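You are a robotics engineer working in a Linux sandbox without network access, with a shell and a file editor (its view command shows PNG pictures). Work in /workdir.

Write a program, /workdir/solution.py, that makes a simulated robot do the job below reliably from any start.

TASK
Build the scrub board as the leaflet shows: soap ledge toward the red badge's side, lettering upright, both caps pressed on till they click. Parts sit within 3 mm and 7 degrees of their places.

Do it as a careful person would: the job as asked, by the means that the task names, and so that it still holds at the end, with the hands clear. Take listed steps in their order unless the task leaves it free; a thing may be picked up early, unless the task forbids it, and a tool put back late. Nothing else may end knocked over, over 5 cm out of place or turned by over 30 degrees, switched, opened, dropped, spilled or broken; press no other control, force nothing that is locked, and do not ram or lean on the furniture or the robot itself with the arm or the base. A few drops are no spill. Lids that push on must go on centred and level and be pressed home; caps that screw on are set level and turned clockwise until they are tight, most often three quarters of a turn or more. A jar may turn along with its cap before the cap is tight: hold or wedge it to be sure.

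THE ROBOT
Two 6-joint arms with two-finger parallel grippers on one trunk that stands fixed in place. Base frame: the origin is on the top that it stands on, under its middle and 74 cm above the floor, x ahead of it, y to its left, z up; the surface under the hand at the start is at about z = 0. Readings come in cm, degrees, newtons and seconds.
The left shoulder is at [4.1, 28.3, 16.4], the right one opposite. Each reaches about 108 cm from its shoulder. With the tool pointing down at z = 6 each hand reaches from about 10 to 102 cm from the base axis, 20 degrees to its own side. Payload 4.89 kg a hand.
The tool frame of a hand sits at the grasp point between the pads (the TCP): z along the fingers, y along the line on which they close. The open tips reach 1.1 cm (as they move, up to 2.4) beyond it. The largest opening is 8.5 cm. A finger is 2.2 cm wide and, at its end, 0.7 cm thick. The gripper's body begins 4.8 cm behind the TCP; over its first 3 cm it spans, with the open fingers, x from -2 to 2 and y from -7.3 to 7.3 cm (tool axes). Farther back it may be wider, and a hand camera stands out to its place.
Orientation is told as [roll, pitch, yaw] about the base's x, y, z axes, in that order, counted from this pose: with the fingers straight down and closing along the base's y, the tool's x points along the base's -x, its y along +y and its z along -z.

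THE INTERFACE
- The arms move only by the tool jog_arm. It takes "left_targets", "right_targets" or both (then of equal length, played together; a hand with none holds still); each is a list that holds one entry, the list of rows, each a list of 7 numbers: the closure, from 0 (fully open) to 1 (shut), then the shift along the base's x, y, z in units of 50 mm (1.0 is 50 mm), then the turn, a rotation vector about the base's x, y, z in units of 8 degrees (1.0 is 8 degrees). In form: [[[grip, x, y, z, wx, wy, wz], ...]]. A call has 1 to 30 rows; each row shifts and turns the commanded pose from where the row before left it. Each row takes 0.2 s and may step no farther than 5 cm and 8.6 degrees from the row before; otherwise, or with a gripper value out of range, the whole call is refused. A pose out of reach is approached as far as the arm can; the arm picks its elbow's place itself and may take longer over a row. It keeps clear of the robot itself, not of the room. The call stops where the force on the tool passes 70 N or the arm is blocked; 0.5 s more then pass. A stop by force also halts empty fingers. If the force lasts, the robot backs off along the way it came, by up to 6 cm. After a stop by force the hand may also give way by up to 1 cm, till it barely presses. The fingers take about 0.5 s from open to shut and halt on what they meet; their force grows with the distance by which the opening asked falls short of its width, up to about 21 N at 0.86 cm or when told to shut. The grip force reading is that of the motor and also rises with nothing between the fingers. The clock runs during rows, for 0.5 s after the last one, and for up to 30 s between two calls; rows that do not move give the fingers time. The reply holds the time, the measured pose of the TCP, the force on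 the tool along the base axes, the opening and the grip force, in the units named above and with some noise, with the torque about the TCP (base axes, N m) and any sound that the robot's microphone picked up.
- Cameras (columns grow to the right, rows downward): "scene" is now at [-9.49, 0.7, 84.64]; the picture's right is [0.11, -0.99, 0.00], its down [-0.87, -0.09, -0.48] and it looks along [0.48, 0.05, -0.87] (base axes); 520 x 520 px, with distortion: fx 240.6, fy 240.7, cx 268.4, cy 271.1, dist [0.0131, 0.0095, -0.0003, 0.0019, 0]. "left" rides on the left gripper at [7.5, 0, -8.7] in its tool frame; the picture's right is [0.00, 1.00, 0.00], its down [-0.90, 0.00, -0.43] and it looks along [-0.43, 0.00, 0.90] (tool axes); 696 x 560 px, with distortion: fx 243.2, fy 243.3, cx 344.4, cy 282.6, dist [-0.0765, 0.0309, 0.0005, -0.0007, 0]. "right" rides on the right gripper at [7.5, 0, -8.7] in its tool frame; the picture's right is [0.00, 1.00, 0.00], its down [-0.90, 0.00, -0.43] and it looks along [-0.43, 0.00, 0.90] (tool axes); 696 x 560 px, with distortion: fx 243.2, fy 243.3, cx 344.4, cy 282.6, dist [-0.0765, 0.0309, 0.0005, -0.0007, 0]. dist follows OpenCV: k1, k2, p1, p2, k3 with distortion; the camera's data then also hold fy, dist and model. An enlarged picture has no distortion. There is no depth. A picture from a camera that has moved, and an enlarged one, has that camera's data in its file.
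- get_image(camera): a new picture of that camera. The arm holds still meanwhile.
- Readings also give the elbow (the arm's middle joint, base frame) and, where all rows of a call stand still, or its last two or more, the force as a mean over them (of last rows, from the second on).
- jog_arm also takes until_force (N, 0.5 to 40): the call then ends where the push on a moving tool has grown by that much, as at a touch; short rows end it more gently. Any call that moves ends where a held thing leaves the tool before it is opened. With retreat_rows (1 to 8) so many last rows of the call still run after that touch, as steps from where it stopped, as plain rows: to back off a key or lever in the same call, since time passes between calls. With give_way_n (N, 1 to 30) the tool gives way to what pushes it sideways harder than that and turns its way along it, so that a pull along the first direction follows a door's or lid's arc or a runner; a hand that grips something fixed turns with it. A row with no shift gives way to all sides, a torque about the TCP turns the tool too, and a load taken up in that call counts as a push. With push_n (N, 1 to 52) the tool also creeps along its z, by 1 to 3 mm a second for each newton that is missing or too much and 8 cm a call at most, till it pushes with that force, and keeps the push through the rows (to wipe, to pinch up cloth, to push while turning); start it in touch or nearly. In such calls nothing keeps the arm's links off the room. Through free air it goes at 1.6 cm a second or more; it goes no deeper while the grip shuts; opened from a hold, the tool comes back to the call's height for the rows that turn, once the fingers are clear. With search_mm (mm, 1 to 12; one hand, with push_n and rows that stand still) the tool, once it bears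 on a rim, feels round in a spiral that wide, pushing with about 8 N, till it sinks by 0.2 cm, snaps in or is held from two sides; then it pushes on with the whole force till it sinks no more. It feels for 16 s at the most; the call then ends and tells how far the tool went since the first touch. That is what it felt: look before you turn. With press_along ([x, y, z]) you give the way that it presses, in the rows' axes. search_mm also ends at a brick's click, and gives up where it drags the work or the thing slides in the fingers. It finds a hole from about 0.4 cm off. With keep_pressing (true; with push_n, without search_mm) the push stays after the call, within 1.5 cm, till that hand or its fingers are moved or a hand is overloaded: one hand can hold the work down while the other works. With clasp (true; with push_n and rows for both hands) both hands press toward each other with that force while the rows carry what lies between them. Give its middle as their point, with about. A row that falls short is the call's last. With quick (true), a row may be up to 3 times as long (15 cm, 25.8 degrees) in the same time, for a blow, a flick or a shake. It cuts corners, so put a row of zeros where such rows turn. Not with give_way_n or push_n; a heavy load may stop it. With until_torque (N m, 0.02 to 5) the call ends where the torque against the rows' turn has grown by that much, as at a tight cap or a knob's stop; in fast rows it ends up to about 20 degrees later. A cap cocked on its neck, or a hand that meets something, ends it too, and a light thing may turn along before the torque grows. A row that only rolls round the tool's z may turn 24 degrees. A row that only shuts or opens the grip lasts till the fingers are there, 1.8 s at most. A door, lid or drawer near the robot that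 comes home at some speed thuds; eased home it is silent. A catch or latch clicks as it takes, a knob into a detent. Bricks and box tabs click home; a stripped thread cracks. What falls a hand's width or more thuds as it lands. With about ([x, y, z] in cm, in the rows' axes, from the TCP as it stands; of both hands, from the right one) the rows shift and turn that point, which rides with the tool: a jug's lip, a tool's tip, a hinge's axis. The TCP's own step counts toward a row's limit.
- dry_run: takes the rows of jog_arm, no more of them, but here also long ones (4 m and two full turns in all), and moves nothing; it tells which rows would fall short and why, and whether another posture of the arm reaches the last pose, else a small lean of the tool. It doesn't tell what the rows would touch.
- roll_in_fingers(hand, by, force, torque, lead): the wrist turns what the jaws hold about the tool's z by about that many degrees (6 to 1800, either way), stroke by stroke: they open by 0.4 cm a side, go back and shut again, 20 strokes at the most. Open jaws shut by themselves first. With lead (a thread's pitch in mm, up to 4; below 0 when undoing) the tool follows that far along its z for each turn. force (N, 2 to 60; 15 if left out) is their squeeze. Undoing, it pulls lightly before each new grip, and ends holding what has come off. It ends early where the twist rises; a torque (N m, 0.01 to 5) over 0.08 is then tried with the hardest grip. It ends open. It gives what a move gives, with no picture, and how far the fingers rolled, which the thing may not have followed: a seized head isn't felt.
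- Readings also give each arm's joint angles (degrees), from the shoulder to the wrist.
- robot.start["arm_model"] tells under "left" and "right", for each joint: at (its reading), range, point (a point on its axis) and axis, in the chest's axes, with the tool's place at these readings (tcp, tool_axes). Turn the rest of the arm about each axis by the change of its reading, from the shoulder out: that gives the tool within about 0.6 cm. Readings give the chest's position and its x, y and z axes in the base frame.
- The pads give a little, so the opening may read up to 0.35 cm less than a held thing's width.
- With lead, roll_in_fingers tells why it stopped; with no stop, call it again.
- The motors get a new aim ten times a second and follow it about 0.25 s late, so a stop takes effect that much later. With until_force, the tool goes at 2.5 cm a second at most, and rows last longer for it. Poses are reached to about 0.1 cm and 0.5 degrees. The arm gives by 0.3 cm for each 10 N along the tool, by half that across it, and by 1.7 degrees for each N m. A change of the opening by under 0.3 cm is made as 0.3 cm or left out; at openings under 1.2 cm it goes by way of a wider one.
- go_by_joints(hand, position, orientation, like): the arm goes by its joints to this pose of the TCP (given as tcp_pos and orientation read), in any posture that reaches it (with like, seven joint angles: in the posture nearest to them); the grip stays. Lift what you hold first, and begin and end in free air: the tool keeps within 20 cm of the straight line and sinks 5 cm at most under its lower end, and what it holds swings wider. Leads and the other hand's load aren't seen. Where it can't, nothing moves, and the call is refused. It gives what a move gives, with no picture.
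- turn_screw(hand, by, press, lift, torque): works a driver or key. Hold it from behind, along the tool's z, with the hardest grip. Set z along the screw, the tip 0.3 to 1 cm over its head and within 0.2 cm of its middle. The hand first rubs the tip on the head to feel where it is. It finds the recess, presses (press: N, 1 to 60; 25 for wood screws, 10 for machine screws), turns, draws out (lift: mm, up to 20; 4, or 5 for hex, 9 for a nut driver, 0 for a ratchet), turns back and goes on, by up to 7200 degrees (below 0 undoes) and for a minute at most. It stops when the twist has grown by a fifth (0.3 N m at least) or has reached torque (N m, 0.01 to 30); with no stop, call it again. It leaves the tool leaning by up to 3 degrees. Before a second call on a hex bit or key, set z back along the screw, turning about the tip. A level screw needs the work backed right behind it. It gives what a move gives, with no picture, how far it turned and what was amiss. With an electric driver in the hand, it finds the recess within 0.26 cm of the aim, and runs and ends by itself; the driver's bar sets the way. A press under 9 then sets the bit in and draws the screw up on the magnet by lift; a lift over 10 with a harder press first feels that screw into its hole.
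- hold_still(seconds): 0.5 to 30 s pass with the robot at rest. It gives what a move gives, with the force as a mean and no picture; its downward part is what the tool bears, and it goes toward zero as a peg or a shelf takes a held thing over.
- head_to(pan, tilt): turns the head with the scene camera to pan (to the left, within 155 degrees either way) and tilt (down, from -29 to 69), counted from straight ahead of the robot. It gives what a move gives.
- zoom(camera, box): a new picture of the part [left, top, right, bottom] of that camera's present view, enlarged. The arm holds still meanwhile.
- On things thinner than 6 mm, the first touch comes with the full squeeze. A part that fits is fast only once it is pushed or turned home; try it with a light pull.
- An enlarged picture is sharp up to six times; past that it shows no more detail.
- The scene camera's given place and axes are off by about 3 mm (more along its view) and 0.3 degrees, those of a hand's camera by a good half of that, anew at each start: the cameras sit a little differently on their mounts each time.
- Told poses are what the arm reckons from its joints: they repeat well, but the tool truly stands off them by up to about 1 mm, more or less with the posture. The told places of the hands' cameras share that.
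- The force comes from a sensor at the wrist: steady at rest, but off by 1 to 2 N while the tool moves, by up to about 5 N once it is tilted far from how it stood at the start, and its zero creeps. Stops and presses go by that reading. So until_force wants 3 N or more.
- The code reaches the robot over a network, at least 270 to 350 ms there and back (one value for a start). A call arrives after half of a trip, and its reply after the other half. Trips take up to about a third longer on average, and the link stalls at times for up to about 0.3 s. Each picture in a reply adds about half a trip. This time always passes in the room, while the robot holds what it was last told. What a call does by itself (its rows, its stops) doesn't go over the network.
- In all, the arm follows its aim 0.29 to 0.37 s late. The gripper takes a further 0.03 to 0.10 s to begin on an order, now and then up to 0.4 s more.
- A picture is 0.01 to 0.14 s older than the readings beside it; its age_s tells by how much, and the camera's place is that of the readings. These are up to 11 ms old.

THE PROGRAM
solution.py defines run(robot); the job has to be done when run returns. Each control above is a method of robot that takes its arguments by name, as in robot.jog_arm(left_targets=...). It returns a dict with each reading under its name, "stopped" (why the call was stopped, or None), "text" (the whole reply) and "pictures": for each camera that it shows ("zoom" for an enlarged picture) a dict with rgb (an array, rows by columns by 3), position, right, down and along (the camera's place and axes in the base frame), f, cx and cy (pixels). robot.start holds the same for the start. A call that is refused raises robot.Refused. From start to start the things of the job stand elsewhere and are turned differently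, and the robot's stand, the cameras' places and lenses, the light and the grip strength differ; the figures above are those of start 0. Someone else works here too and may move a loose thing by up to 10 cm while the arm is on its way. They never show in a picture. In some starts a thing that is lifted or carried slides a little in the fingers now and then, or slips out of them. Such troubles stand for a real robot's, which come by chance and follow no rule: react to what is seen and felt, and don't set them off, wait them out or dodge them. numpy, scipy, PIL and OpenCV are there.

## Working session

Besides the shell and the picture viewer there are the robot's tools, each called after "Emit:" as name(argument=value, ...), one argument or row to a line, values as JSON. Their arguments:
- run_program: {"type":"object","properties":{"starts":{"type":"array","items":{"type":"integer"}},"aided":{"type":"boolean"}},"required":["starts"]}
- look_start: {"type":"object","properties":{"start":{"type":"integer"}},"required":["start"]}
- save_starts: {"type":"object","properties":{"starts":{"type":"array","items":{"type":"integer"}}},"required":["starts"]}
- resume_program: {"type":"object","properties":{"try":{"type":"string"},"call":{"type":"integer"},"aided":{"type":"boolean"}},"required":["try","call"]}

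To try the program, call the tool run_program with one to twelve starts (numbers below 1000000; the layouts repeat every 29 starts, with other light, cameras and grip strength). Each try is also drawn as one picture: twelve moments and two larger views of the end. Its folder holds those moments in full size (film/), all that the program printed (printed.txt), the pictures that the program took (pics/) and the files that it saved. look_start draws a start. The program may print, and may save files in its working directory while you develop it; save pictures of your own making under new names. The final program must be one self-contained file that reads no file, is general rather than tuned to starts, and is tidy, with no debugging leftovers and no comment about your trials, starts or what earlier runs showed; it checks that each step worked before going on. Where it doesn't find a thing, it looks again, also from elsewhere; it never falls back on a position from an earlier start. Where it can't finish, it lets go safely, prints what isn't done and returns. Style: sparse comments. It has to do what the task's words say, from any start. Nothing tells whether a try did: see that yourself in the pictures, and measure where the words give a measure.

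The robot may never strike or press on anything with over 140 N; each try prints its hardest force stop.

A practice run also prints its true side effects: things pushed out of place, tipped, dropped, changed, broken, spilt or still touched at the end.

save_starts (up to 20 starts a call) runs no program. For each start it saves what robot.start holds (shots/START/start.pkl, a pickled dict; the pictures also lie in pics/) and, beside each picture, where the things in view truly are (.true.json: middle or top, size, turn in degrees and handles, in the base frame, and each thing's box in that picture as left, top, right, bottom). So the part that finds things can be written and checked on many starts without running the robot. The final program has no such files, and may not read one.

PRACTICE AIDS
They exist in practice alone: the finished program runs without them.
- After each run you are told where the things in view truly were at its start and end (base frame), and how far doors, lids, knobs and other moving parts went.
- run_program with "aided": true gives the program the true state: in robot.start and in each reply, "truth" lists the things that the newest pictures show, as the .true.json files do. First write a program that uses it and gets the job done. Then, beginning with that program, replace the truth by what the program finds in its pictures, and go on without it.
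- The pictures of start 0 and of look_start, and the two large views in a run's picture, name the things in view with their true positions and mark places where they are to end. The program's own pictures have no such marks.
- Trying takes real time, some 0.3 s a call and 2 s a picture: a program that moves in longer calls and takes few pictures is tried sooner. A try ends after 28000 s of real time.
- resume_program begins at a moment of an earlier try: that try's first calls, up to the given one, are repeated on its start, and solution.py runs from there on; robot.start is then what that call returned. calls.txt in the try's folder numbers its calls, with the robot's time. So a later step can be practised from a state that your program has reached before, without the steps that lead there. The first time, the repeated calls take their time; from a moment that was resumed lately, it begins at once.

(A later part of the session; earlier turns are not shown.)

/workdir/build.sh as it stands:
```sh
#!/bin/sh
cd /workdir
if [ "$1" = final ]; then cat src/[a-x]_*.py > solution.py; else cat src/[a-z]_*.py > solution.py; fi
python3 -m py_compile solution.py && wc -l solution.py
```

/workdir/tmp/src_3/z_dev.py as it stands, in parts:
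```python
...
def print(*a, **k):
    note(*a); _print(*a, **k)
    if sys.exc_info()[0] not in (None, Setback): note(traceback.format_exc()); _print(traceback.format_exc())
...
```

View /workdir/tmp/faces044.png

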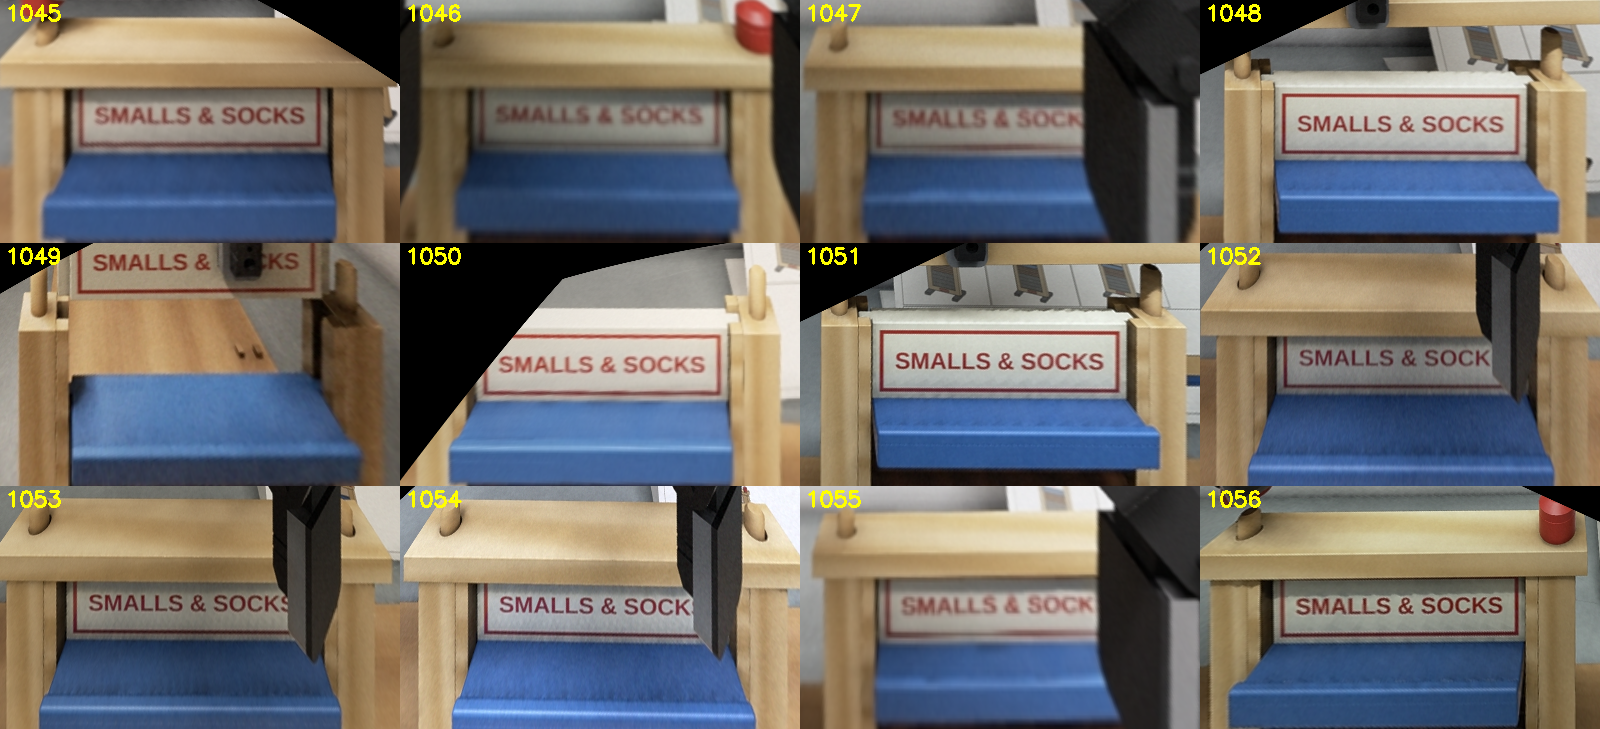

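Emit:
run_program(
  starts=[1057,1058,1059,1060,1061,1062,1063,1064,1065,1066,1067,1068],
)

```text
start 1057: the program ran to its end; ended at 1035 s after 415 calls; force stops 0; side effects: none; picture: runs/045_start1057/film.png
truly, at the start (base frame, cm): scrub board frame middle [37.1, 8.0, 14.0], turned -90.0 degrees; zinc slat middle [19.9, 24.4, 1.6], turned 3.0 degrees; zinc slat middle [31.9, -14.2, 1.9], turned -90.0 degrees; zinc slat middle [37.1, 30.2, 1.9], turned -90.0 degrees; zinc slat middle [26.3, -14.2, 1.9], turned -90.0 degrees; wooden slat middle [31.7, 30.2, 1.9], turned -90.0 degrees; wooden slat middle [37.5, -14.2, 1.9], turned -90.0 degrees; wooden slat middle [44.2, 31.3, 1.9], turned -92.0 degrees; soap ledge middle [45.4, -14.2, 1.9], turned -90.0 degrees; head panel middle [55.0, 10.1, 1.0], turned 108.0 degrees; crown rail middle [17.2, 5.1, 0.7], turned -105.0 degrees; dowel cap middle [31.5, 11.0, 2.0], turned -90.0 degrees; dowel cap middle [51.7, -5.6, 1.1], turned -85.0 degrees; scrap tray middle [60.0, 25.5, 70.4], turned -90.0 degrees; filter board middle [60.0, 3.0, 68.5], turned -90.0 degrees; clogged cartridge middle [60.1, -17.1, 72.8], turned -69.0 degrees
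truly, at the end (base frame, cm): scrub board frame middle [37.1, 8.0, 14.0], turned -90.0 degrees; zinc slat middle [37.1, 8.0, 11.5], turned -90.0 degrees; zinc slat middle [37.1, 8.1, 9.5], turned -90.0 degrees; zinc slat middle [37.1, 8.1, 5.5], turned 90.0 degrees; zinc slat middle [37.1, 8.0, 7.5], turned -90.0 degrees; wooden slat middle [37.1, 8.0, 17.5], turned 90.0 degrees; wooden slat middle [37.1, 8.1, 15.5], turned -90.0 degrees; wooden slat middle [37.1, 7.9, 13.5], turned 90.0 degrees; soap ledge middle [35.9, 8.0, 19.4], turned -90.0 degrees; head panel middle [37.1, 8.1, 22.1], turned -90.0 degrees; crown rail middle [37.1, 7.9, 25.2], turned -90.0 degrees; dowel cap middle [37.1, 17.2, 27.0], turned -121.0 degrees; dowel cap middle [37.1, -1.1, 27.0], turned 84.0 degrees; folded orange t-shirt middle [35.1, 69.0, 3.1], turned -89.0 degrees; folded orange t-shirt middle [36.1, 69.4, 1.0], turned -91.0 degrees; scrub board leaflet middle [63.6, -23.0, 13.3], turned -90.0 degrees
The scrub board is built.

start 1058: the program ran to its end; ended at 1640 s after 690 calls; force stops 0; side effects: none; picture: runs/045_start1058/film.png
truly, at the start (base frame, cm): scrub board frame middle [50.9, 15.7, 13.6], turned -176.0 degrees; zinc slat middle [16.6, 28.9, 1.0], turned -65.0 degrees; zinc slat middle [32.9, -9.1, 1.9], turned -89.0 degrees; zinc slat middle [37.8, 42.7, 1.9], turned 92.0 degrees; zinc slat middle [27.3, -9.2, 1.9], turned -89.0 degrees; wooden slat middle [31.9, 37.1, 1.9], turned -110.0 degrees; wooden slat middle [38.5, -9.0, 1.9], turned -89.0 degrees; wooden slat middle [43.3, 39.1, 1.9], turned -102.0 degrees; soap ledge middle [46.4, -8.9, 1.9], turned -89.0 degrees; head panel middle [48.5, 35.6, 3.1], turned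 -89.0 degrees; crown rail middle [16.1, 8.9, 0.7], turned 64.0 degrees; dowel cap middle [34.8, 15.2, 2.0], turned -176.0 degrees; dowel cap middle [43.5, 27.6, 2.0], turned 101.0 degrees; black peg middle [60.7, 69.0, 0.8], turned -82.0 degrees; scrubber parts board middle [37.8, 13.2, 0.9], turned -89.0 degrees; folded orange t-shirt middle [35.1, 74.0, 3.1], turned -89.0 degrees
truly, at the end (base frame, cm): scrub board frame middle [51.0, 15.7, 13.6], turned -176.0 degrees; zinc slat middle [50.9, 15.7, 11.1], turned 4.0 degrees; zinc slat middle [50.6, 15.7, 5.1], turned -176.0 degrees; zinc slat middle [50.7, 15.7, 7.1], turned -176.0 degrees; zinc slat middle [50.8, 15.7, 9.1], turned 4.0 degrees; wooden slat middle [51.0, 15.8, 13.1], turned -176.0 degrees; wooden slat middle [51.1, 15.8, 15.0], turned -176.0 degrees; wooden slat middle [51.2, 15.8, 17.0], turned -176.0 degrees; soap ledge middle [51.2, 17.0, 19.0], turned -176.0 degrees; head panel middle [51.4, 15.7, 21.6], turned -176.0 degrees; crown rail middle [51.6, 15.8, 24.8], turned -176.0 degrees; dowel cap middle [60.7, 16.4, 26.1], turned -134.0 degrees; dowel cap middle [42.5, 15.1, 27.1], turned 75.0 degrees; folded orange t-shirt middle [35.1, 74.0, 3.1], turned -89.0 degrees; folded orange t-shirt middle [36.1, 74.4, 1.0], turned -91.0 degrees; scrub board leaflet middle [63.2, -17.2, 13.3], turned -91.0 degrees
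Step 2: the zinc slipped out.
Step 4: the zinc is no longer where it was.
Step 6: no free way for the right arm.
Step 12: the cap slipped out.
Step 12: the frame is no longer where it was.
The scrub board is built.

start 1059: the program ran to its end; ended at 1057 s after 440 calls; force stops 0; side effects: none; picture: runs/045_start1059/film.png
truly, at the start (base frame, cm): scrub board frame middle [47.7, 5.7, 13.6], turned -163.0 degrees; zinc slat middle [16.9, 28.9, 1.0], turned 118.0 degrees; zinc slat middle [31.9, -19.2, 1.9], turned -90.0 degrees; zinc slat middle [37.1, 25.2, 1.9], turned -90.0 degrees; zinc slat middle [26.3, -19.2, 1.9], turned -90.0 degrees; wooden slat middle [31.2, 27.8, 1.9], turned 84.0 degrees; wooden slat middle [37.5, -19.2, 1.9], turned -90.0 degrees; wooden slat middle [42.5, 25.2, 1.9], turned -90.0 degrees; soap ledge middle [45.4, -19.2, 1.9], turned -90.0 degrees; head panel middle [48.1, 25.2, 3.1], turned -90.0 degrees; crown rail middle [17.6, -6.6, 0.7], turned 75.0 degrees; dowel cap middle [31.5, 6.0, 2.0], turned -90.0 degrees; dowel cap middle [30.1, -3.3, 2.0], turned -180.0 degrees; scrubber parts board middle [37.1, 3.0, 0.9], turned -90.0 degrees
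truly, at the end (base frame, cm): scrub board frame middle [47.7, 5.7, 13.6], turned -163.0 degrees; zinc slat middle [47.5, 5.6, 11.1], turned -163.0 degrees; zinc slat middle [47.4, 5.6, 9.1], turned -163.0 degrees; zinc slat middle [47.3, 5.6, 5.1], turned 17.0 degrees; zinc slat middle [47.4, 5.7, 7.1], turned -163.0 degrees; wooden slat middle [47.8, 5.8, 15.0], turned 17.0 degrees; wooden slat middle [47.7, 5.7, 13.1], turned -163.0 degrees; wooden slat middle [47.8, 5.8, 17.0], turned 17.0 degrees; soap ledge middle [47.5, 6.9, 19.0], turned -163.0 degrees; head panel middle [48.0, 5.8, 21.6], turned 17.0 degrees; crown rail middle [48.3, 5.9, 24.8], turned -164.0 degrees; dowel cap middle [57.0, 8.5, 26.1], turned -75.0 degrees; dowel cap middle [39.5, 3.3, 27.0], turned -178.0 degrees; folded orange t-shirt middle [35.1, 64.0, 3.1], turned -89.0 degrees; folded orange t-shirt middle [36.1, 64.4, 1.0], turned -91.0 degrees; scrub board leaflet middle [63.4, -30.2, 13.3], turned -94.0 degrees
Step 10: the frame is no longer where it was.
The scrub board is built.

start 1060: the program ran to its end; ended at 960 s after 393 calls; force stops 0; side effects: none; picture: runs/045_start1060/film.png
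truly, at the start (base frame, cm): scrub board frame middle [37.5, 2.9, 14.0], turned -90.0 degrees; zinc slat middle [17.2, 18.7, 1.0], turned 85.0 degrees; zinc slat middle [32.4, -19.3, 1.9], turned -90.0 degrees; zinc slat middle [37.2, 28.8, 1.9], turned 106.0 degrees; zinc slat middle [26.8, -19.3, 1.9], turned -90.0 degrees; wooden slat middle [31.9, 25.1, 1.9], turned -90.0 degrees; wooden slat middle [38.0, -19.3, 1.9], turned -90.0 degrees; wooden slat middle [42.7, 25.2, 1.9], turned -90.0 degrees; soap ledge middle [45.9, -19.2, 1.9], turned -90.0 degrees; head panel middle [53.6, 27.7, 1.2], turned -128.0 degrees; crown rail middle [15.7, -2.5, 0.7], turned 104.0 degrees; dowel cap middle [50.7, -0.8, 2.0], turned -64.0 degrees; dowel cap middle [31.9, -0.1, 2.0], turned -90.0 degrees; scrubber parts board middle [37.5, 2.9, 0.9], turned -90.0 degrees; scrub board leaflet middle [64.2, -30.0, 13.3], turned -90.0 degrees
truly, at the end (base frame, cm): scrub board frame middle [37.5, 2.9, 14.0], turned -90.0 degrees; zinc slat middle [37.5, 3.0, 7.5], turned 90.0 degrees; zinc slat middle [37.5, 2.9, 9.5], turned -90.0 degrees; zinc slat middle [37.5, 2.9, 5.5], turned 90.0 degrees; zinc slat middle [37.5, 2.9, 11.5], turned -89.0 degrees; wooden slat middle [37.5, 2.9, 17.5], turned -90.0 degrees; wooden slat middle [37.4, 3.0, 15.5], turned -90.0 degrees; wooden slat middle [37.5, 2.9, 13.5], turned -90.0 degrees; soap ledge middle [36.3, 2.9, 19.4], turned -90.0 degrees; head panel middle [37.4, 2.9, 22.1], turned -90.0 degrees; crown rail middle [37.5, 3.0, 25.2], turned -90.0 degrees; dowel cap middle [37.5, -6.2, 27.0], turned -5.0 degrees; dowel cap middle [37.4, 12.1, 27.0], turned -15.0 degrees; scrub board leaflet middle [64.2, -30.0, 13.3],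 turned -90.0 degrees
The scrub board is built.

start 1061: the program ran to its end; ended at 1021 s after 408 calls; force stops 0; side effects: none; picture: runs/045_start1061/film.png
truly, at the start (base frame, cm): scrub board frame middle [37.1, 3.0, 14.0], turned -90.0 degrees; zinc slat middle [25.3, 32.5, 1.9], turned 89.0 degrees; zinc slat middle [31.9, -19.2, 1.9], turned -90.0 degrees; zinc slat middle [37.2, 31.0, 1.9], turned 104.0 degrees; zinc slat middle [26.3, -19.2, 1.9], turned -90.0 degrees; wooden slat middle [31.2, 30.7, 1.9], turned -79.0 degrees; wooden slat middle [37.5, -19.2, 1.9], turned -90.0 degrees; wooden slat middle [42.5, 25.2, 1.9], turned -90.0 degrees; soap ledge middle [45.4, -19.2, 1.9], turned -90.0 degrees; head panel middle [48.1, 25.2, 3.1], turned -90.0 degrees; crown rail middle [24.6, 2.2, 1.6], turned -89.0 degrees; dowel cap middle [48.9, 1.6, 2.0], turned 49.0 degrees; dowel cap middle [31.5, 0.0, 2.0], turned -90.0 degrees; scrub board leaflet middle [63.0, -26.6, 13.3], turned -88.0 degrees; scrubber parts board middle [37.1, 3.0, 0.9], turned -90.0 degrees
truly, at the end (base frame, cm): scrub board frame middle [37.1, 3.0, 14.0], turned -90.0 degrees; zinc slat middle [37.1, 2.9, 11.5], turned 90.0 degrees; zinc slat middle [37.1, 3.1, 9.5], turned -90.0 degrees; zinc slat middle [37.1, 2.9, 5.5], turned 90.0 degrees; zinc slat middle [37.1, 3.0, 7.5], turned -90.0 degrees; wooden slat middle [37.1, 3.0, 13.5], turned -90.0 degrees; wooden slat middle [37.1, 3.0, 15.5], turned -90.0 degrees; wooden slat middle [37.1, 3.0, 17.5], turned -90.0 degrees; soap ledge middle [36.0, 2.9, 19.4], turned -90.0 degrees; head panel middle [37.1, 3.0, 22.1], turned -90.0 degrees; crown rail middle [37.1, 3.0, 25.2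], turned -90.0 degrees; dowel cap middle [37.1, 12.1, 27.0], turned 108.0 degrees; dowel cap middle [37.1, -6.2, 27.0], turned -105.0 degrees; folded orange t-shirt middle [35.1, 64.0, 3.1], turned -89.0 degrees; folded orange t-shirt middle [36.1, 64.4, 1.0], turned -91.0 degrees; scrub board leaflet middle [63.0, -26.6, 13.3], turned -88.0 degrees
Step 10: the rail slipped out.
The scrub board is built.

start 1062: the program ran to its end; ended at 1169 s after 464 calls; force stops 0; side effects: none; picture: runs/045_start1062/film.png
truly, at the start (base frame, cm): scrub board frame middle [32.1, 8.0, 14.0], turned -90.0 degrees; zinc slat middle [21.3, 30.2, 1.9], turned -90.0 degrees; zinc slat middle [26.9, -14.2, 1.9], turned -90.0 degrees; zinc slat middle [32.1, 30.2, 1.9], turned -90.0 degrees; zinc slat middle [21.3, -14.2, 1.9], turned -90.0 degrees; wooden slat middle [27.2, 37.3, 1.9], turned 78.0 degrees; wooden slat middle [32.5, -14.2, 1.9], turned -90.0 degrees; wooden slat middle [47.2, 13.7, 1.0], turned 87.0 degrees; soap ledge middle [40.4, -14.2, 1.9], turned -90.0 degrees; head panel middle [43.1, 30.2, 3.1], turned -90.0 degrees; crown rail middle [19.5, 6.0, 1.6], turned -100.0 degrees; dowel cap middle [26.5, 11.0, 2.0], turned -90.0 degrees; dowel cap middle [26.5, 5.0, 2.0], turned -90.0 degrees; scrub board leaflet middle [59.9, -26.6, 13.3], turned -90.0 degrees; scrubber parts board middle [32.1, 8.0, 0.9], turned -90.0 degrees; scrap tray middle [55.0, 25.5, 70.4], turned -90.0 degrees
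truly, at the end (base frame, cm): scrub board frame middle [32.1, 8.0, 14.0], turned -90.0 degrees; zinc slat middle [32.1, 7.9, 9.5], turned -90.0 degrees; zinc slat middle [32.1, 8.0, 7.5], turned -90.0 degrees; zinc slat middle [32.1, 8.0, 11.5], turned 90.0 degrees; zinc slat middle [32.1, 8.0, 5.5], turned -90.0 degrees; wooden slat middle [32.1, 8.1, 17.5], turned 90.0 degrees; wooden slat middle [32.1, 8.0, 13.5], turned -90.0 degrees; wooden slat middle [32.1, 8.1, 15.5], turned 90.0 degrees; soap ledge middle [31.0, 8.0, 19.4], turned -90.0 degrees; head panel middle [32.1, 8.0, 22.1], turned 90.0 degrees; crown rail middle [32.1, 8.0, 25.2], turned -90.0 degrees; dowel cap middle [32.1, 17.2, 27.0], turned -105.0 degrees; dowel cap middle [32.1, -1.1, 27.0], turned -91.0 degrees; scrub board leaflet middle [59.9, -26.6, 13.3], turned -90.0 degrees; folded orange t-shirt middle [30.1, 69.0, 3.1], turned -89.0 degrees; folded orange t-shirt middle [31.1, 69.4, 1.0], turned -91.0 degrees
Step 3: the grip on the zinc failed.
The scrub board is built.

start 1063: the program ran to its end; ended at 1044 s after 412 calls; force stops 0; side effects: none; picture: runs/045_start1063/film.png
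truly, at the start (base frame, cm): scrub board frame middle [37.1, 3.0, 14.0], turned -90.0 degrees; zinc slat middle [19.0, 21.7, 1.6], turned 9.0 degrees; zinc slat middle [31.9, -19.2, 1.9], turned -90.0 degrees; zinc slat middle [37.1, 25.2, 1.9], turned -90.0 degrees; zinc slat middle [26.3, -19.2, 1.9], turned -90.0 degrees; wooden slat middle [31.7, 25.2, 1.9], turned -90.0 degrees; wooden slat middle [37.5, -19.2, 1.9], turned -90.0 degrees; wooden slat middle [40.0, 30.0, 1.9], turned 92.0 degrees; soap ledge middle [45.4, -19.2, 1.9], turned -90.0 degrees; head panel middle [52.0, 20.0, 2.9], turned 46.0 degrees; crown rail middle [22.4, 1.3, 1.4], turned 81.0 degrees; dowel cap middle [50.2, -0.6, 2.0], turned 85.0 degrees; dowel cap middle [31.5, 0.0, 2.0], turned -90.0 degrees; scrubber parts board middle [37.1, 3.0, 0.9], turned -90.0 degrees; scrub board leaflet middle [62.2, -27.1, 13.3], turned -90.0 degrees
truly, at the end (base frame, cm): scrub board frame middle [37.1, 3.0, 14.0], turned -90.0 degrees; zinc slat middle [37.1, 3.1, 9.5], turned -90.0 degrees; zinc slat middle [37.1, 3.1, 5.5], turned -90.0 degrees; zinc slat middle [37.1, 3.0, 11.5], turned -90.0 degrees; zinc slat middle [37.1, 3.1, 7.5], turned -90.0 degrees; wooden slat middle [37.1, 2.9, 15.5], turned -90.0 degrees; wooden slat middle [37.1, 3.0, 17.5], turned -90.0 degrees; wooden slat middle [37.1, 2.9, 13.5], turned -90.0 degrees; soap ledge middle [35.9, 3.0, 19.4], turned -90.0 degrees; head panel middle [37.1, 2.9, 22.1], turned -90.0 degrees; crown rail middle [37.1, 3.0, 25.2], turned 90.0 degrees; dowel cap middle [37.1, -6.1, 27.0], turned 86.0 degrees; dowel cap middle [37.1, 12.2, 27.0], turned -60.0 degrees; scrub board leaflet middle [62.2, -27.1, 13.3], turned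 -90.0 degrees
Step 6: the grip on the wood failed.
The scrub board is built.

start 1064: the program ran to its end; ended at 502 s after 187 calls; force stops 0; side effects: wb frame is still touched; picture: runs/045_start1064/film.png
truly, at the start (base frame, cm): scrub board frame middle [25.5, 2.3, 14.0], turned -88.0 degrees; zinc slat middle [9.5, 26.5, 1.7], turned 39.0 degrees; zinc slat middle [21.0, -20.0, 1.9], turned -88.0 degrees; zinc slat middle [24.7, 34.0, 1.9], turned 93.0 degrees; zinc slat middle [15.4, -20.2, 1.9], turned -88.0 degrees; wooden slat middle [19.4, 24.3, 1.9], turned -88.0 degrees; wooden slat middle [26.6, -19.9, 1.9], turned -88.0 degrees; wooden slat middle [30.2, 24.7, 1.9], turned -88.0 degrees; soap ledge middle [34.5, -19.6, 1.9], turned -88.0 degrees; head panel middle [42.6, 17.9, 0.6], turned -99.0 degrees; crown rail middle [14.5, 2.0, 1.6], turned -88.0 degrees; dowel cap middle [42.6, -14.8, 1.2], turned -148.0 degrees; dowel cap middle [36.5, 3.3, 2.0], turned -90.0 degrees; scrub board leaflet middle [53.8, -28.4, 13.3], turned -88.0 degrees; filter board middle [50.0, -2.0, 68.5], turned -90.0 degrees; black peg middle [50.7, 59.0, 0.8], turned -82.0 degrees
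truly, at the end (base frame, cm): scrub board frame middle [25.6, 2.3, 14.0], turned -88.0 degrees; zinc slat middle [25.9, -38.1, 1.0], turned -179.0 degrees; zinc slat middle [25.6, 2.3, 5.5], turned -88.0 degrees; zinc slat middle [25.6, 2.3, 9.5], turned -88.0 degrees; zinc slat middle [25.6, 2.4, 7.5], turned -88.0 degrees; wooden slat middle [19.5, 24.3, 1.9], turned -88.0 degrees; wooden slat middle [26.6, -19.9, 1.9], turned -88.0 degrees; wooden slat middle [30.3, 24.6, 1.9], turned -88.0 degrees; soap ledge middle [34.5, -19.7, 1.9], turned -88.0 degrees; head panel middle [42.6, 17.9, 0.6], turned -99.0 degrees; crown rail middle [14.6, 2.0, 1.6], turned -88.0 degrees; dowel cap middle [42.6, -14.8, 1.2], turned -148.0 degrees; dowel cap middle [36.5, 3.3, 2.0], turned -90.0 degrees; scrub board leaflet middle [53.8, -28.4, 13.3], turned -88.0 degrees; scrubber parts board middle [25.6, 2.3, 0.9], turned -88.0 degrees
Step 4: no free way for the left arm.
Step 4: no free way for the left arm.
Step 4: no free way for the left arm.
Step 4: no free way for the left arm.
Step 4: no free way for the left arm.
Step 4: no free way for the left arm.
Step 4: no free way for the left arm.
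Step 4: no free way for the left arm.
Step 4: no free way for the left arm.
Step 4: no free way for the left arm.
Step 4: no free way for the left arm.
Step 4: no free way for the left arm.
Step 4: no free way for the left arm.
Step 4: no free way for the left arm.
Step 4: no free way for the left arm.
Step 4: no free way for the left arm.
Step 4: no free way for the left arm.
Step 4: no free way for the left arm.
Step 4: no free way for the left arm.
Step 4: no free way for the left arm.
At the end: no free way for the left arm.
Not done: zinc, wood, wood, wood, ledge, panel, rail, cap, cap

start 1065: the program ran to its end; ended at 2070 s after 775 calls; force stops 0; side effects: none; picture: runs/045_start1065/film.png
truly, at the start (base frame, cm): scrub board frame middle [26.3, 3.6, 14.0], turned -88.0 degrees; zinc slat middle [4.3, 21.7, 1.0], turned -113.0 degrees; zinc slat middle [22.1, -18.8, 1.9], turned -88.0 degrees; zinc slat middle [25.4, 25.8, 1.9], turned -88.0 degrees; zinc slat middle [16.5, -19.0, 1.9], turned -88.0 degrees; wooden slat middle [19.7, 29.6, 1.9], turned 111.0 degrees; wooden slat middle [27.7, -18.6, 1.9], turned -88.0 degrees; wooden slat middle [30.8, 26.0, 1.9], turned -88.0 degrees; soap ledge middle [35.6, -18.2, 1.9], turned -88.0 degrees; head panel middle [41.6, 26.8, 1.5], turned -52.0 degrees; crown rail middle [12.4, 1.1, 1.5], turned -89.0 degrees; dowel cap middle [20.6, 6.4, 2.0], turned -88.0 degrees; dowel cap middle [39.0, 4.6, 2.0], turned -147.0 degrees; scrub board leaflet middle [54.0, -24.9, 13.3], turned -90.0 degrees; black peg middle [50.7, 59.0, 0.8], turned -82.0 degrees; scrubber parts board middle [26.3, 3.6, 0.9], turned -88.0 degrees
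truly, at the end (base frame, cm): scrub board frame middle [26.3, 3.6, 14.0], turned -87.0 degrees; zinc slat middle [26.3, 3.7, 9.5], turned -87.0 degrees; zinc slat middle [26.3, 3.6, 11.5], turned -88.0 degrees; zinc slat middle [26.3, 3.7, 7.5], turned -88.0 degrees; zinc slat middle [26.4, 3.6, 5.5], turned -87.0 degrees; wooden slat middle [26.3, 3.5, 17.5], turned 93.0 degrees; wooden slat middle [26.3, 3.6, 13.5], turned -87.0 degrees; wooden slat middle [26.3, 3.6, 15.5], turned -88.0 degrees; soap ledge middle [25.1, 3.6, 19.4], turned -87.0 degrees; head panel middle [26.3, 3.7, 22.1], turned 93.0 degrees; crown rail middle [26.3, 3.6, 25.2], turned -87.0 degrees; dowel cap middle [26.7, -5.5, 27.0], turned -121.0 degrees; dowel cap middle [25.9, 12.7, 27.0], turned 127.0 degrees; scrub board leaflet middle [54.0, -24.9, 13.3], turned -90.0 degrees; black peg middle [50.7, 59.0, 0.8], turned -82.0 degrees; folded orange t-shirt middle [25.1, 64.0, 3.1], turned -89.0 degrees
Step 1: the grip on the zinc failed.
Step 4: the zinc is no longer where it was.
Step 4: the zinc slipped out.
Step 9: the panel slipped out.
Step 9: the panel slipped out.
The scrub board is built.

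start 1066: the program ran to its end; ended at 982 s after 425 calls; force stops 0; side effects: none; picture: runs/045_start1066/film.png
truly, at the start (base frame, cm): scrub board frame middle [32.1, 8.0, 14.0], turned -90.0 degrees; zinc slat middle [10.3, 22.3, 1.0], turned 150.0 degrees; zinc slat middle [26.9, -14.2, 1.9], turned -90.0 degrees; zinc slat middle [32.1, 30.2, 1.9], turned -90.0 degrees; zinc slat middle [21.3, -14.2, 1.9], turned -90.0 degrees; wooden slat middle [26.7, 30.2, 1.9], turned -90.0 degrees; wooden slat middle [32.5, -14.2, 1.9], turned -90.0 degrees; wooden slat middle [38.1, 27.9, 1.9], turned -104.0 degrees; soap ledge middle [40.4, -14.2, 1.9], turned -90.0 degrees; head panel middle [43.1, 30.2, 3.1], turned -90.0 degrees; crown rail middle [21.1, 8.0, 1.6], turned -90.0 degrees; dowel cap middle [43.3, 14.6, 2.0], turned -92.0 degrees; dowel cap middle [43.9, -3.2, 2.0], turned 42.0 degrees; scrub board leaflet middle [57.2, -18.9, 13.3], turned -89.0 degrees; scrap tray middle [55.0, 25.5, 70.4], turned -90.0 degrees; filter board middle [55.0, 3.0, 68.5], turned -90.0 degrees
truly, at the end (base frame, cm): scrub board frame middle [32.1, 8.0, 14.0], turned -90.0 degrees; zinc slat middle [32.1, 7.9, 11.5], turned 90.0 degrees; zinc slat middle [32.1, 7.9, 5.5], turned -90.0 degrees; zinc slat middle [32.1, 8.0, 9.5], turned 90.0 degrees; zinc slat middle [32.1, 7.9, 7.5], turned -90.0 degrees; wooden slat middle [32.1, 8.1, 13.5], turned -90.0 degrees; soap ledge middle [31.0, 8.0, 19.4], turned -90.0 degrees; head panel middle [32.0, 8.0, 22.1], turned 90.0 degrees; crown rail middle [32.1, 7.9, 25.2], turned -90.0 degrees; dowel cap middle [32.1, -1.2, 27.0], turned -105.0 degrees; dowel cap middle [32.1, 17.1,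 27.0], turned 71.0 degrees; folded orange t-shirt middle [30.1, 69.0, 3.1], turned -89.0 degrees; scrub board leaflet middle [57.2, -18.9, 13.3], turned -89.0 degrees; folded orange t-shirt middle [31.1, 69.4, 1.0], turned -91.0 degrees; black peg middle [55.7, 64.0, 0.8], turned -82.0 degrees; scrap tray middle [55.0, 25.5, 70.4], turned -90.0 degrees
Step 1: the zinc is not seen well in the hand.
Step 1: the zinc slipped out.
The scrub board is built.

start 1067: the program ran to its end; ended at 1027 s after 433 calls; force stops 0; side effects: none; picture: runs/045_start1067/film.png
truly, at the start (base frame, cm): scrub board frame middle [32.1, 8.0, 14.0], turned -90.0 degrees; zinc slat middle [17.9, 23.5, 1.8], turned -117.0 degrees; zinc slat middle [26.9, -14.2, 1.9], turned -90.0 degrees; zinc slat middle [32.1, 30.2, 1.9], turned -90.0 degrees; zinc slat middle [21.3, -14.2, 1.9], turned -90.0 degrees; wooden slat middle [26.7, 30.2, 1.9], turned -90.0 degrees; wooden slat middle [32.5, -14.2, 1.9], turned -90.0 degrees; wooden slat middle [38.6, 33.6, 1.9], turned -76.0 degrees; soap ledge middle [40.4, -14.2, 1.9], turned -90.0 degrees; head panel middle [45.5, 32.9, 3.1], turned 95.0 degrees; crown rail middle [13.0, -5.5, 0.7], turned -68.0 degrees; dowel cap middle [16.3, 10.2, 1.1], turned -105.0 degrees; dowel cap middle [42.0, 6.8, 2.0], turned -178.0 degrees; scrub board leaflet middle [59.5, -25.1, 13.3], turned -91.0 degrees; filter board middle [55.0, 3.0, 68.5], turned -90.0 degrees; scrubber parts board middle [32.1, 8.0, 0.9], turned -90.0 degrees
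truly, at the end (base frame, cm): scrub board frame middle [32.1, 8.0, 14.0], turned -90.0 degrees; zinc slat middle [32.1, 7.9, 11.5], turned -90.0 degrees; zinc slat middle [32.1, 8.1, 7.5], turned -90.0 degrees; zinc slat middle [32.1, 8.0, 9.5], turned 90.0 degrees; zinc slat middle [32.1, 8.0, 5.5], turned -90.0 degrees; wooden slat middle [32.1, 7.9, 17.5], turned -90.0 degrees; wooden slat middle [32.1, 8.0, 15.5], turned -90.0 degrees; wooden slat middle [32.1, 8.0, 13.5], turned -90.0 degrees; soap ledge middle [31.0, 8.0, 19.4], turned -90.0 degrees; head panel middle [32.1, 8.0, 22.1], turned -90.0 degrees; crown rail middle [32.1, 8.0, 25.2], turned -90.0 degrees; dowel cap middle [32.1, 17.1, 27.0], turned -155.0 degrees; dowel cap middle [32.1, -1.2, 27.0], turned -178.0 degrees; scrub board leaflet middle [59.5, -25.1, 13.3], turned -91.0 degrees; folded orange t-shirt middle [30.1, 69.0, 3.1], turned -89.0 degrees; folded orange t-shirt middle [31.1, 69.4, 1.0], turned -91.0 degrees
Step 3: the zinc slipped out.
The scrub board is built.

start 1068: the program ran to its end; ended at 1023 s after 443 calls; force stops 0; side effects: none; picture: runs/045_start1068/film.png
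truly, at the start (base frame, cm): scrub board frame middle [32.1, 8.0, 14.0], turned -90.0 degrees; zinc slat middle [15.6, 27.4, 1.7], turned 14.0 degrees; zinc slat middle [26.9, -14.2, 1.9], turned -90.0 degrees; zinc slat middle [32.1, 30.2, 1.9], turned -90.0 degrees; zinc slat middle [21.3, -14.2, 1.9], turned -90.0 degrees; wooden slat middle [17.6, 20.5, 1.8], turned -179.0 degrees; wooden slat middle [32.5, -14.2, 1.9], turned -90.0 degrees; wooden slat middle [42.6, 31.6, 1.9], turned 129.0 degrees; soap ledge middle [40.4, -14.2, 1.9], turned -90.0 degrees; head panel middle [46.5, 16.1, 3.0], turned -140.0 degrees; crown rail middle [11.8, -5.2, 0.7], turned -107.0 degrees; dowel cap middle [17.1, 11.6, 1.1], turned -98.0 degrees; dowel cap middle [45.2, -10.3, 2.0], turned -112.0 degrees; scrub board leaflet middle [59.3, -21.4, 13.3], turned -88.0 degrees; scrap tray middle [55.0, 25.5, 70.4], turned -90.0 degrees; filter board middle [55.0, 3.0, 68.5], turned -90.0 degrees
truly, at the end (base frame, cm): scrub board frame middle [32.1, 8.0, 14.0], turned -90.0 degrees; zinc slat middle [32.1, 8.0, 11.5], turned -90.0 degrees; zinc slat middle [32.1, 8.1, 7.5], turned -90.0 degrees; zinc slat middle [32.1, 8.1, 9.5], turned 90.0 degrees; zinc slat middle [32.1, 8.0, 5.5], turned -90.0 degrees; wooden slat middle [32.1, 8.0, 13.5], turned 90.0 degrees; soap ledge middle [30.9, 8.1, 19.4], turned -90.0 degrees; head panel middle [32.1, 7.9, 22.1], turned 90.0 degrees; crown rail middle [32.1, 8.1, 25.2], turned 90.0 degrees; dowel cap middle [32.1, 17.2, 27.0], turned -146.0 degrees; dowel cap middle [32.1, -1.1, 27.0], turned -112.0 degrees; folded orange t-shirt middle [30.1, 69.0, 3.1], turned -89.0 degrees; scrub board leaflet middle [59.3, -21.4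, 13.3], turned -88.0 degrees; folded orange t-shirt middle [31.1, 69.4, 1.0], turned -91.0 degrees; black peg middle [55.7, 64.0, 0.8], turned -82.0 degrees; teal peg middle [55.7, 70.5, 0.8], turned -96.0 degrees
Step 6: the wood is no longer where it was.
The scrub board is built.
```

```bash
cd /workdir && cat dev/calls.py | head -30; tail -45 runs/045_start1064/calls.txt | cut -c1-400; ls runs/045_start1064/pics | tail -8; ls runs/045_start1064/film
```

```text
import pickle,sys,glob,numpy as np
d=sys.argv[1]; d=d if '/' in d else sorted(glob.glob(f'/workdir/runs/*_start{d}'))[-1]
np.set_printoptions(suppress=True)
L=pickle.load(open(d+'/log.pkl','rb'))
for i in range(int(sys.argv[2]),min(len(L),int(sys.argv[3])+1)):
    n,k,r=L[i]; h='left' if 'left_targets' in k or k.get('camera')=='left' else 'right'
    rows=np.array(k.get(h+'_targets',[[[0]*7]])[0])
    print(i,n[:3],h[0],len(rows),'g%.2f'%rows[-1,0],(rows[:,1:4].sum(0)*5).round(2),(rows[:,4:].sum(0)*8).round(1),{a:b for a,b in k.items() if 'targets' not in a and a not in('camera','box')} or '','->',r.get(h+'_tcp_pos'),r.get(h+'_orientation'),'F',r.get(h+'_contact_force'),'w',r.get(h+'_grip_width'),r['stopped'] or '')
if len(sys.argv)>4: print(L[int(sys.argv[4])][2]['text'])
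143 405.2 s zoom
144 410.4 s jog_arm
145 412.1 s jog_arm
146 414.4 s jog_arm
147 419.4 s jog_arm
148 421.9 s jog_arm
149 422.2 s zoom
150 427.8 s jog_arm
151 428.2 s zoom
152 430.8 s jog_arm
153 431.1 s zoom
154 437.1 s jog_arm
155 437.5 s get_image
156 439.2 s jog_arm
157 442.0 s jog_arm
158 443.9 s jog_arm
159 447.3 s jog_arm
160 447.6 s get_image
161 453.3 s jog_arm
162 453.6 s get_image
163 460.9 s jog_arm
164 462.5 s jog_arm
165 464.3 s jog_arm
166 466.0 s jog_arm
167 467.6 s jog_arm
168 469.0 s jog_arm
169 471.3 s jog_arm
170 473.0 s jog_arm
171 474.6 s jog_arm
172 476.3 s jog_arm
173 477.9 s jog_arm
174 479.5 s jog_arm
175 481.1 s jog_arm
176 482.8 s jog_arm
177 484.5 s jog_arm
178 486.1 s jog_arm
179 488.0 s jog_arm
180 489.7 s jog_arm
181 491.4 s jog_arm
182 493.1 s jog_arm
183 494.9 s jog_arm
184 496.6 s jog_arm
185 498.3 s jog_arm
186 500.0 s jog_arm
187 501.6 s jog_arm
183_zoom.json
183_zoom.png
185_left.json
185_left.png
191_left.json
191_left.png
193_left.json
193_left.png
00_0s.png
01_20s.png
02_39s.png
03_61s.png
04_124s.png
05_152s.png
06_216s.png
07_259s.png
08_316s.png
09_374s.png
10_442s.png
11_502s.png
```

View /workdir/runs/045_start1064/film.png

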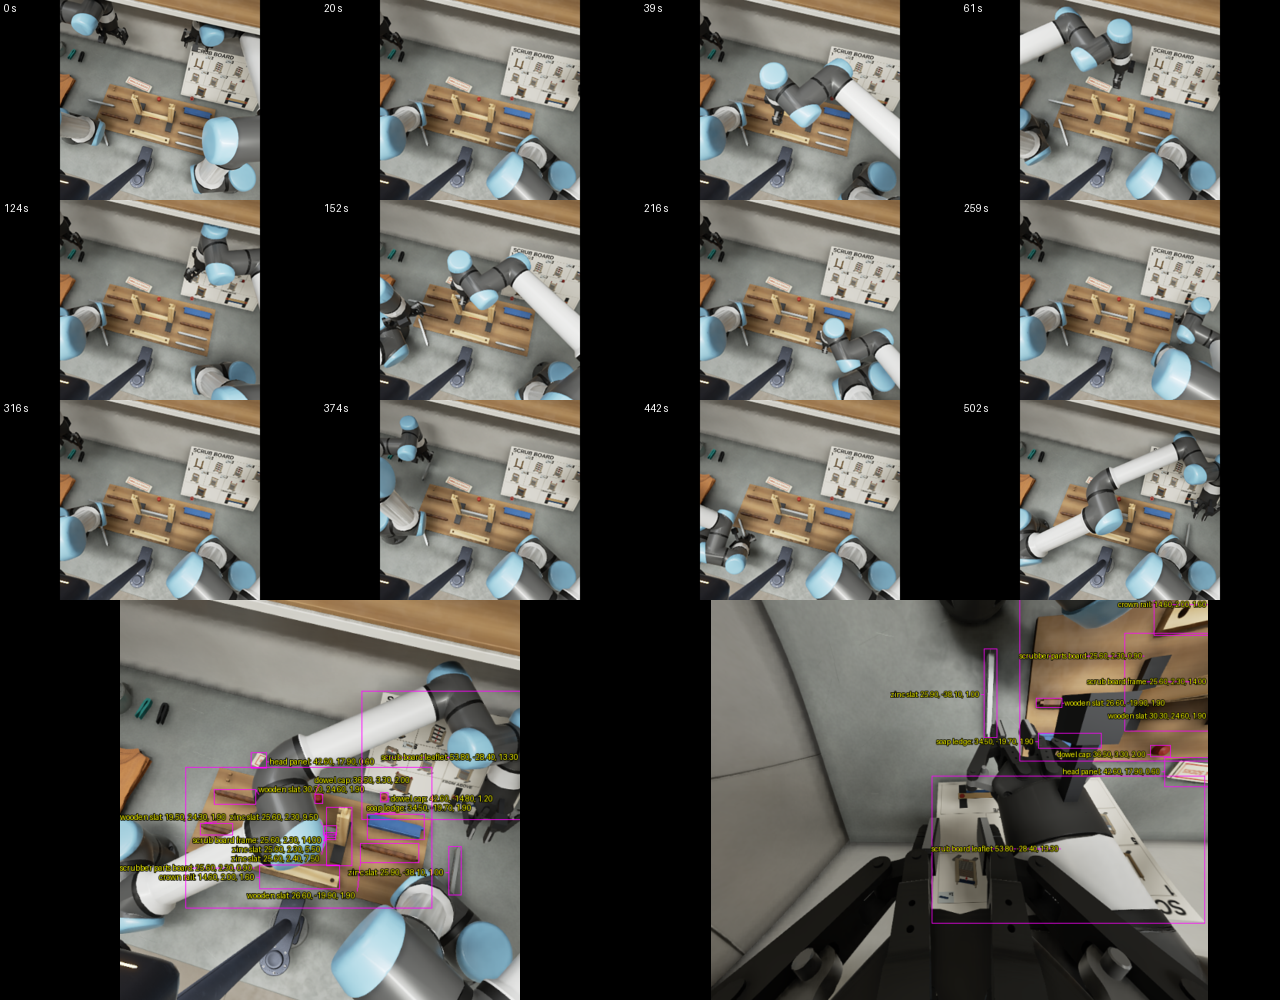

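```bash
cd /workdir && sed -n 128,170p runs/045_start1064/calls.txt | tr '\n' ';'; cat resume_build.sh; cat > solution.py <<'E'
def run(robot):
    print(robot.start['text'][:1500])
    r = robot.jog_arm(left_targets=[[[0.6, 0, 0, 0.4, 0, 0, 0]] * 4])
    print(r['text'][:1500])
E
```

```text
128 374.3 s jog_arm;129 374.6 s get_image;130 376.3 s jog_arm;131 379.0 s jog_arm;132 380.8 s jog_arm;133 384.4 s jog_arm;134 384.7 s get_image;135 389.1 s jog_arm;136 389.4 s get_image;137 391.5 s jog_arm;138 398.3 s jog_arm;139 398.6 s get_image;140 399.2 s zoom;141 404.4 s jog_arm;142 404.7 s get_image;143 405.2 s zoom;144 410.4 s jog_arm;145 412.1 s jog_arm;146 414.4 s jog_arm;147 419.4 s jog_arm;148 421.9 s jog_arm;149 422.2 s zoom;150 427.8 s jog_arm;151 428.2 s zoom;152 430.8 s jog_arm;153 431.1 s zoom;154 437.1 s jog_arm;155 437.5 s get_image;156 439.2 s jog_arm;157 442.0 s jog_arm;158 443.9 s jog_arm;159 447.3 s jog_arm;160 447.6 s get_image;161 453.3 s jog_arm;162 453.6 s get_image;163 460.9 s jog_arm;164 462.5 s jog_arm;165 464.3 s jog_arm;166 466.0 s jog_arm;167 467.6 s jog_arm;168 469.0 s jog_arm;169 471.3 s jog_arm;170 473.0 s jog_arm;#!/bin/sh
# resume_build.sh DONE
cd /workdir; ./build.sh; cat >> solution.py <<EOT
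_init = Builder.__init__
def init(self, robot):
    r = robot.robot
    pics = {c: r.get_image(camera=c)['pictures'][c] for c in ('left', 'right')}
    robot.start = dict(r.start, pictures=pics)
    robot.start.setdefault('arm_model', {'left': {'point': [[6, 42, 0]]}, 'right': {'point': [[6, -42, 0]]}})
    _init(self, robot); self.done = $1
Builder.__init__ = init
EOT
```

Emit:
resume_program(
  try="045_start1064",
  call=166,
)

```text
start 1064: the program ran to its end; ended at 468 s after 1 calls; force stops 0; side effects: wb frame is still touched; picture: runs/046_start1064/film.png
truly, at the start (base frame, cm): scrub board frame middle [25.5, 2.3, 14.0], turned -88.0 degrees; zinc slat middle [9.5, 26.5, 1.7], turned 39.0 degrees; zinc slat middle [21.0, -20.0, 1.9], turned -88.0 degrees; zinc slat middle [24.7, 34.0, 1.9], turned 93.0 degrees; zinc slat middle [15.4, -20.2, 1.9], turned -88.0 degrees; wooden slat middle [19.4, 24.3, 1.9], turned -88.0 degrees; wooden slat middle [26.6, -19.9, 1.9], turned -88.0 degrees; wooden slat middle [30.2, 24.7, 1.9], turned -88.0 degrees; soap ledge middle [34.5, -19.6, 1.9], turned -88.0 degrees; head panel middle [42.6, 17.9, 0.6], turned -99.0 degrees; crown rail middle [14.5, 2.0, 1.6], turned -88.0 degrees; dowel cap middle [42.6, -14.8, 1.2], turned -148.0 degrees; dowel cap middle [36.5, 3.3, 2.0], turned -90.0 degrees; scrub board leaflet middle [53.8, -28.4, 13.3], turned -88.0 degrees; filter board middle [50.0, -2.0, 68.5], turned -90.0 degrees; black peg middle [50.7, 59.0, 0.8], turned -82.0 degrees
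truly, at the end (base frame, cm): scrub board frame middle [25.5, 2.3, 14.0], turned -88.0 degrees; zinc slat middle [25.9, -38.1, 1.0], turned -179.0 degrees; zinc slat middle [25.5, 2.3, 5.5], turned -88.0 degrees; zinc slat middle [25.5, 2.3, 9.5], turned -88.0 degrees; zinc slat middle [25.6, 2.4, 7.5], turned -88.0 degrees; wooden slat middle [19.4, 24.3, 1.9], turned -88.0 degrees; wooden slat middle [26.6, -19.9, 1.9], turned -88.0 degrees; wooden slat middle [30.2, 24.7, 1.9], turned -88.0 degrees; soap ledge middle [34.5, -19.6, 1.9], turned -88.0 degrees; head panel middle [42.6, 17.9, 0.6], turned -99.0 degrees; crown rail middle [14.5, 2.0, 1.6], turned -88.0 degrees; dowel cap middle [42.6, -14.8, 1.2], turned -148.0 degrees; dowel cap middle [36.5, 3.3, 2.0], turned -90.0 degrees; scrub board leaflet middle [53.8, -28.4, 13.3], turned -88.0 degrees; scrubber parts board middle [25.5, 2.3, 0.9], turned -88.0 degrees
time_s: 466.0
left_tcp_pos: [32.19, -37.86, 8.86]
left_orientation: [0.0, 31.7, 1.5]
left_contact_force: [0.8, -0.4, 0.4]
left_ft_torque: [0.06, 0.04, -0.04]
left_grip_width: 2.9
left_grip_force: 0.0
left_joint angles: [55.2, 66.0, 0.0, 25.4, 72.8, 63.9, 52.4]
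left_elbow: [27.61, 9.69, 33.71]
right_tcp_pos: [37.98, -44.9, 33.48]
right_orientation: [0.0, -0.2, 0.0]
right_contact_force: [0.4, 0.4, 0.4]
right_ft_torque: [-0.07, 0.08, 0.0]
right_grip_width: 2.9
right_grip_force: 0.0
right_joint angles: [-30.0, -28.0, 0.0, 112.6, 84.8, 89.9, -30.0]
right_elbow: [-10.89, -31.39, 53.9]
left joints allow a turn about the tool's z of: [220.0, -120.0]
chest position: [-0.01, 0.01, 16.4]
chest axes: [[1.0, 0.0, 0.0], [0.0, 1.0, 0.0], [0.0, 0.0, 1.0]]
time_s: 467.7
left_tcp_pos: [32.26, -37.88, 14.58]
left_orientation: [-0.2, 31.4, 1.6]
left_contact_force: [0.8, -0.1, 0.0]
left_ft_torque: [0.03, 0.1, 0.01]
left_grip_width: 3.4
left_grip_force: 0.0
left_joint angles: [55.2, 66.8, 0.0, 15.5, 64.0, 64.0, 52.6]
left_elbow: [27.69, 9.51, 33.1]
right_tcp_pos: [37.97, -44.91, 33.48]
right_orientation: [0.0, -0.3, 0.0]
right_contact_force: [0.9, 0.4, 0.3]
right_ft_torque: [-0.06, 0.14, 0.01]
right_grip_width: 2.9
right_grip_force: 0.1
right_joint angles: [-30.0, -28.0, 0.0, 112.6, 84.8, 89.9, -30.0]
right_elbow: [-10.89, -31.39, 53.9]
left joints allow a turn about the tool's z of: [220.0, -120.0]
the left forearm leant on something, up to 58 N
chest position: [-0.01, 0.01, 16.4]
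chest axes: [[1.0, -0.0001, 0.0001], [0.0001, 1.0, 0.0001], [-0.0001, -0.0001, 1.0]]
hardest press of base, trunk or arm so far: 57 N
stops so far: 1
stopped in row 4 (left hand): the arm was blocked (forearm on something outside); the commanded pose is now the measured one
```

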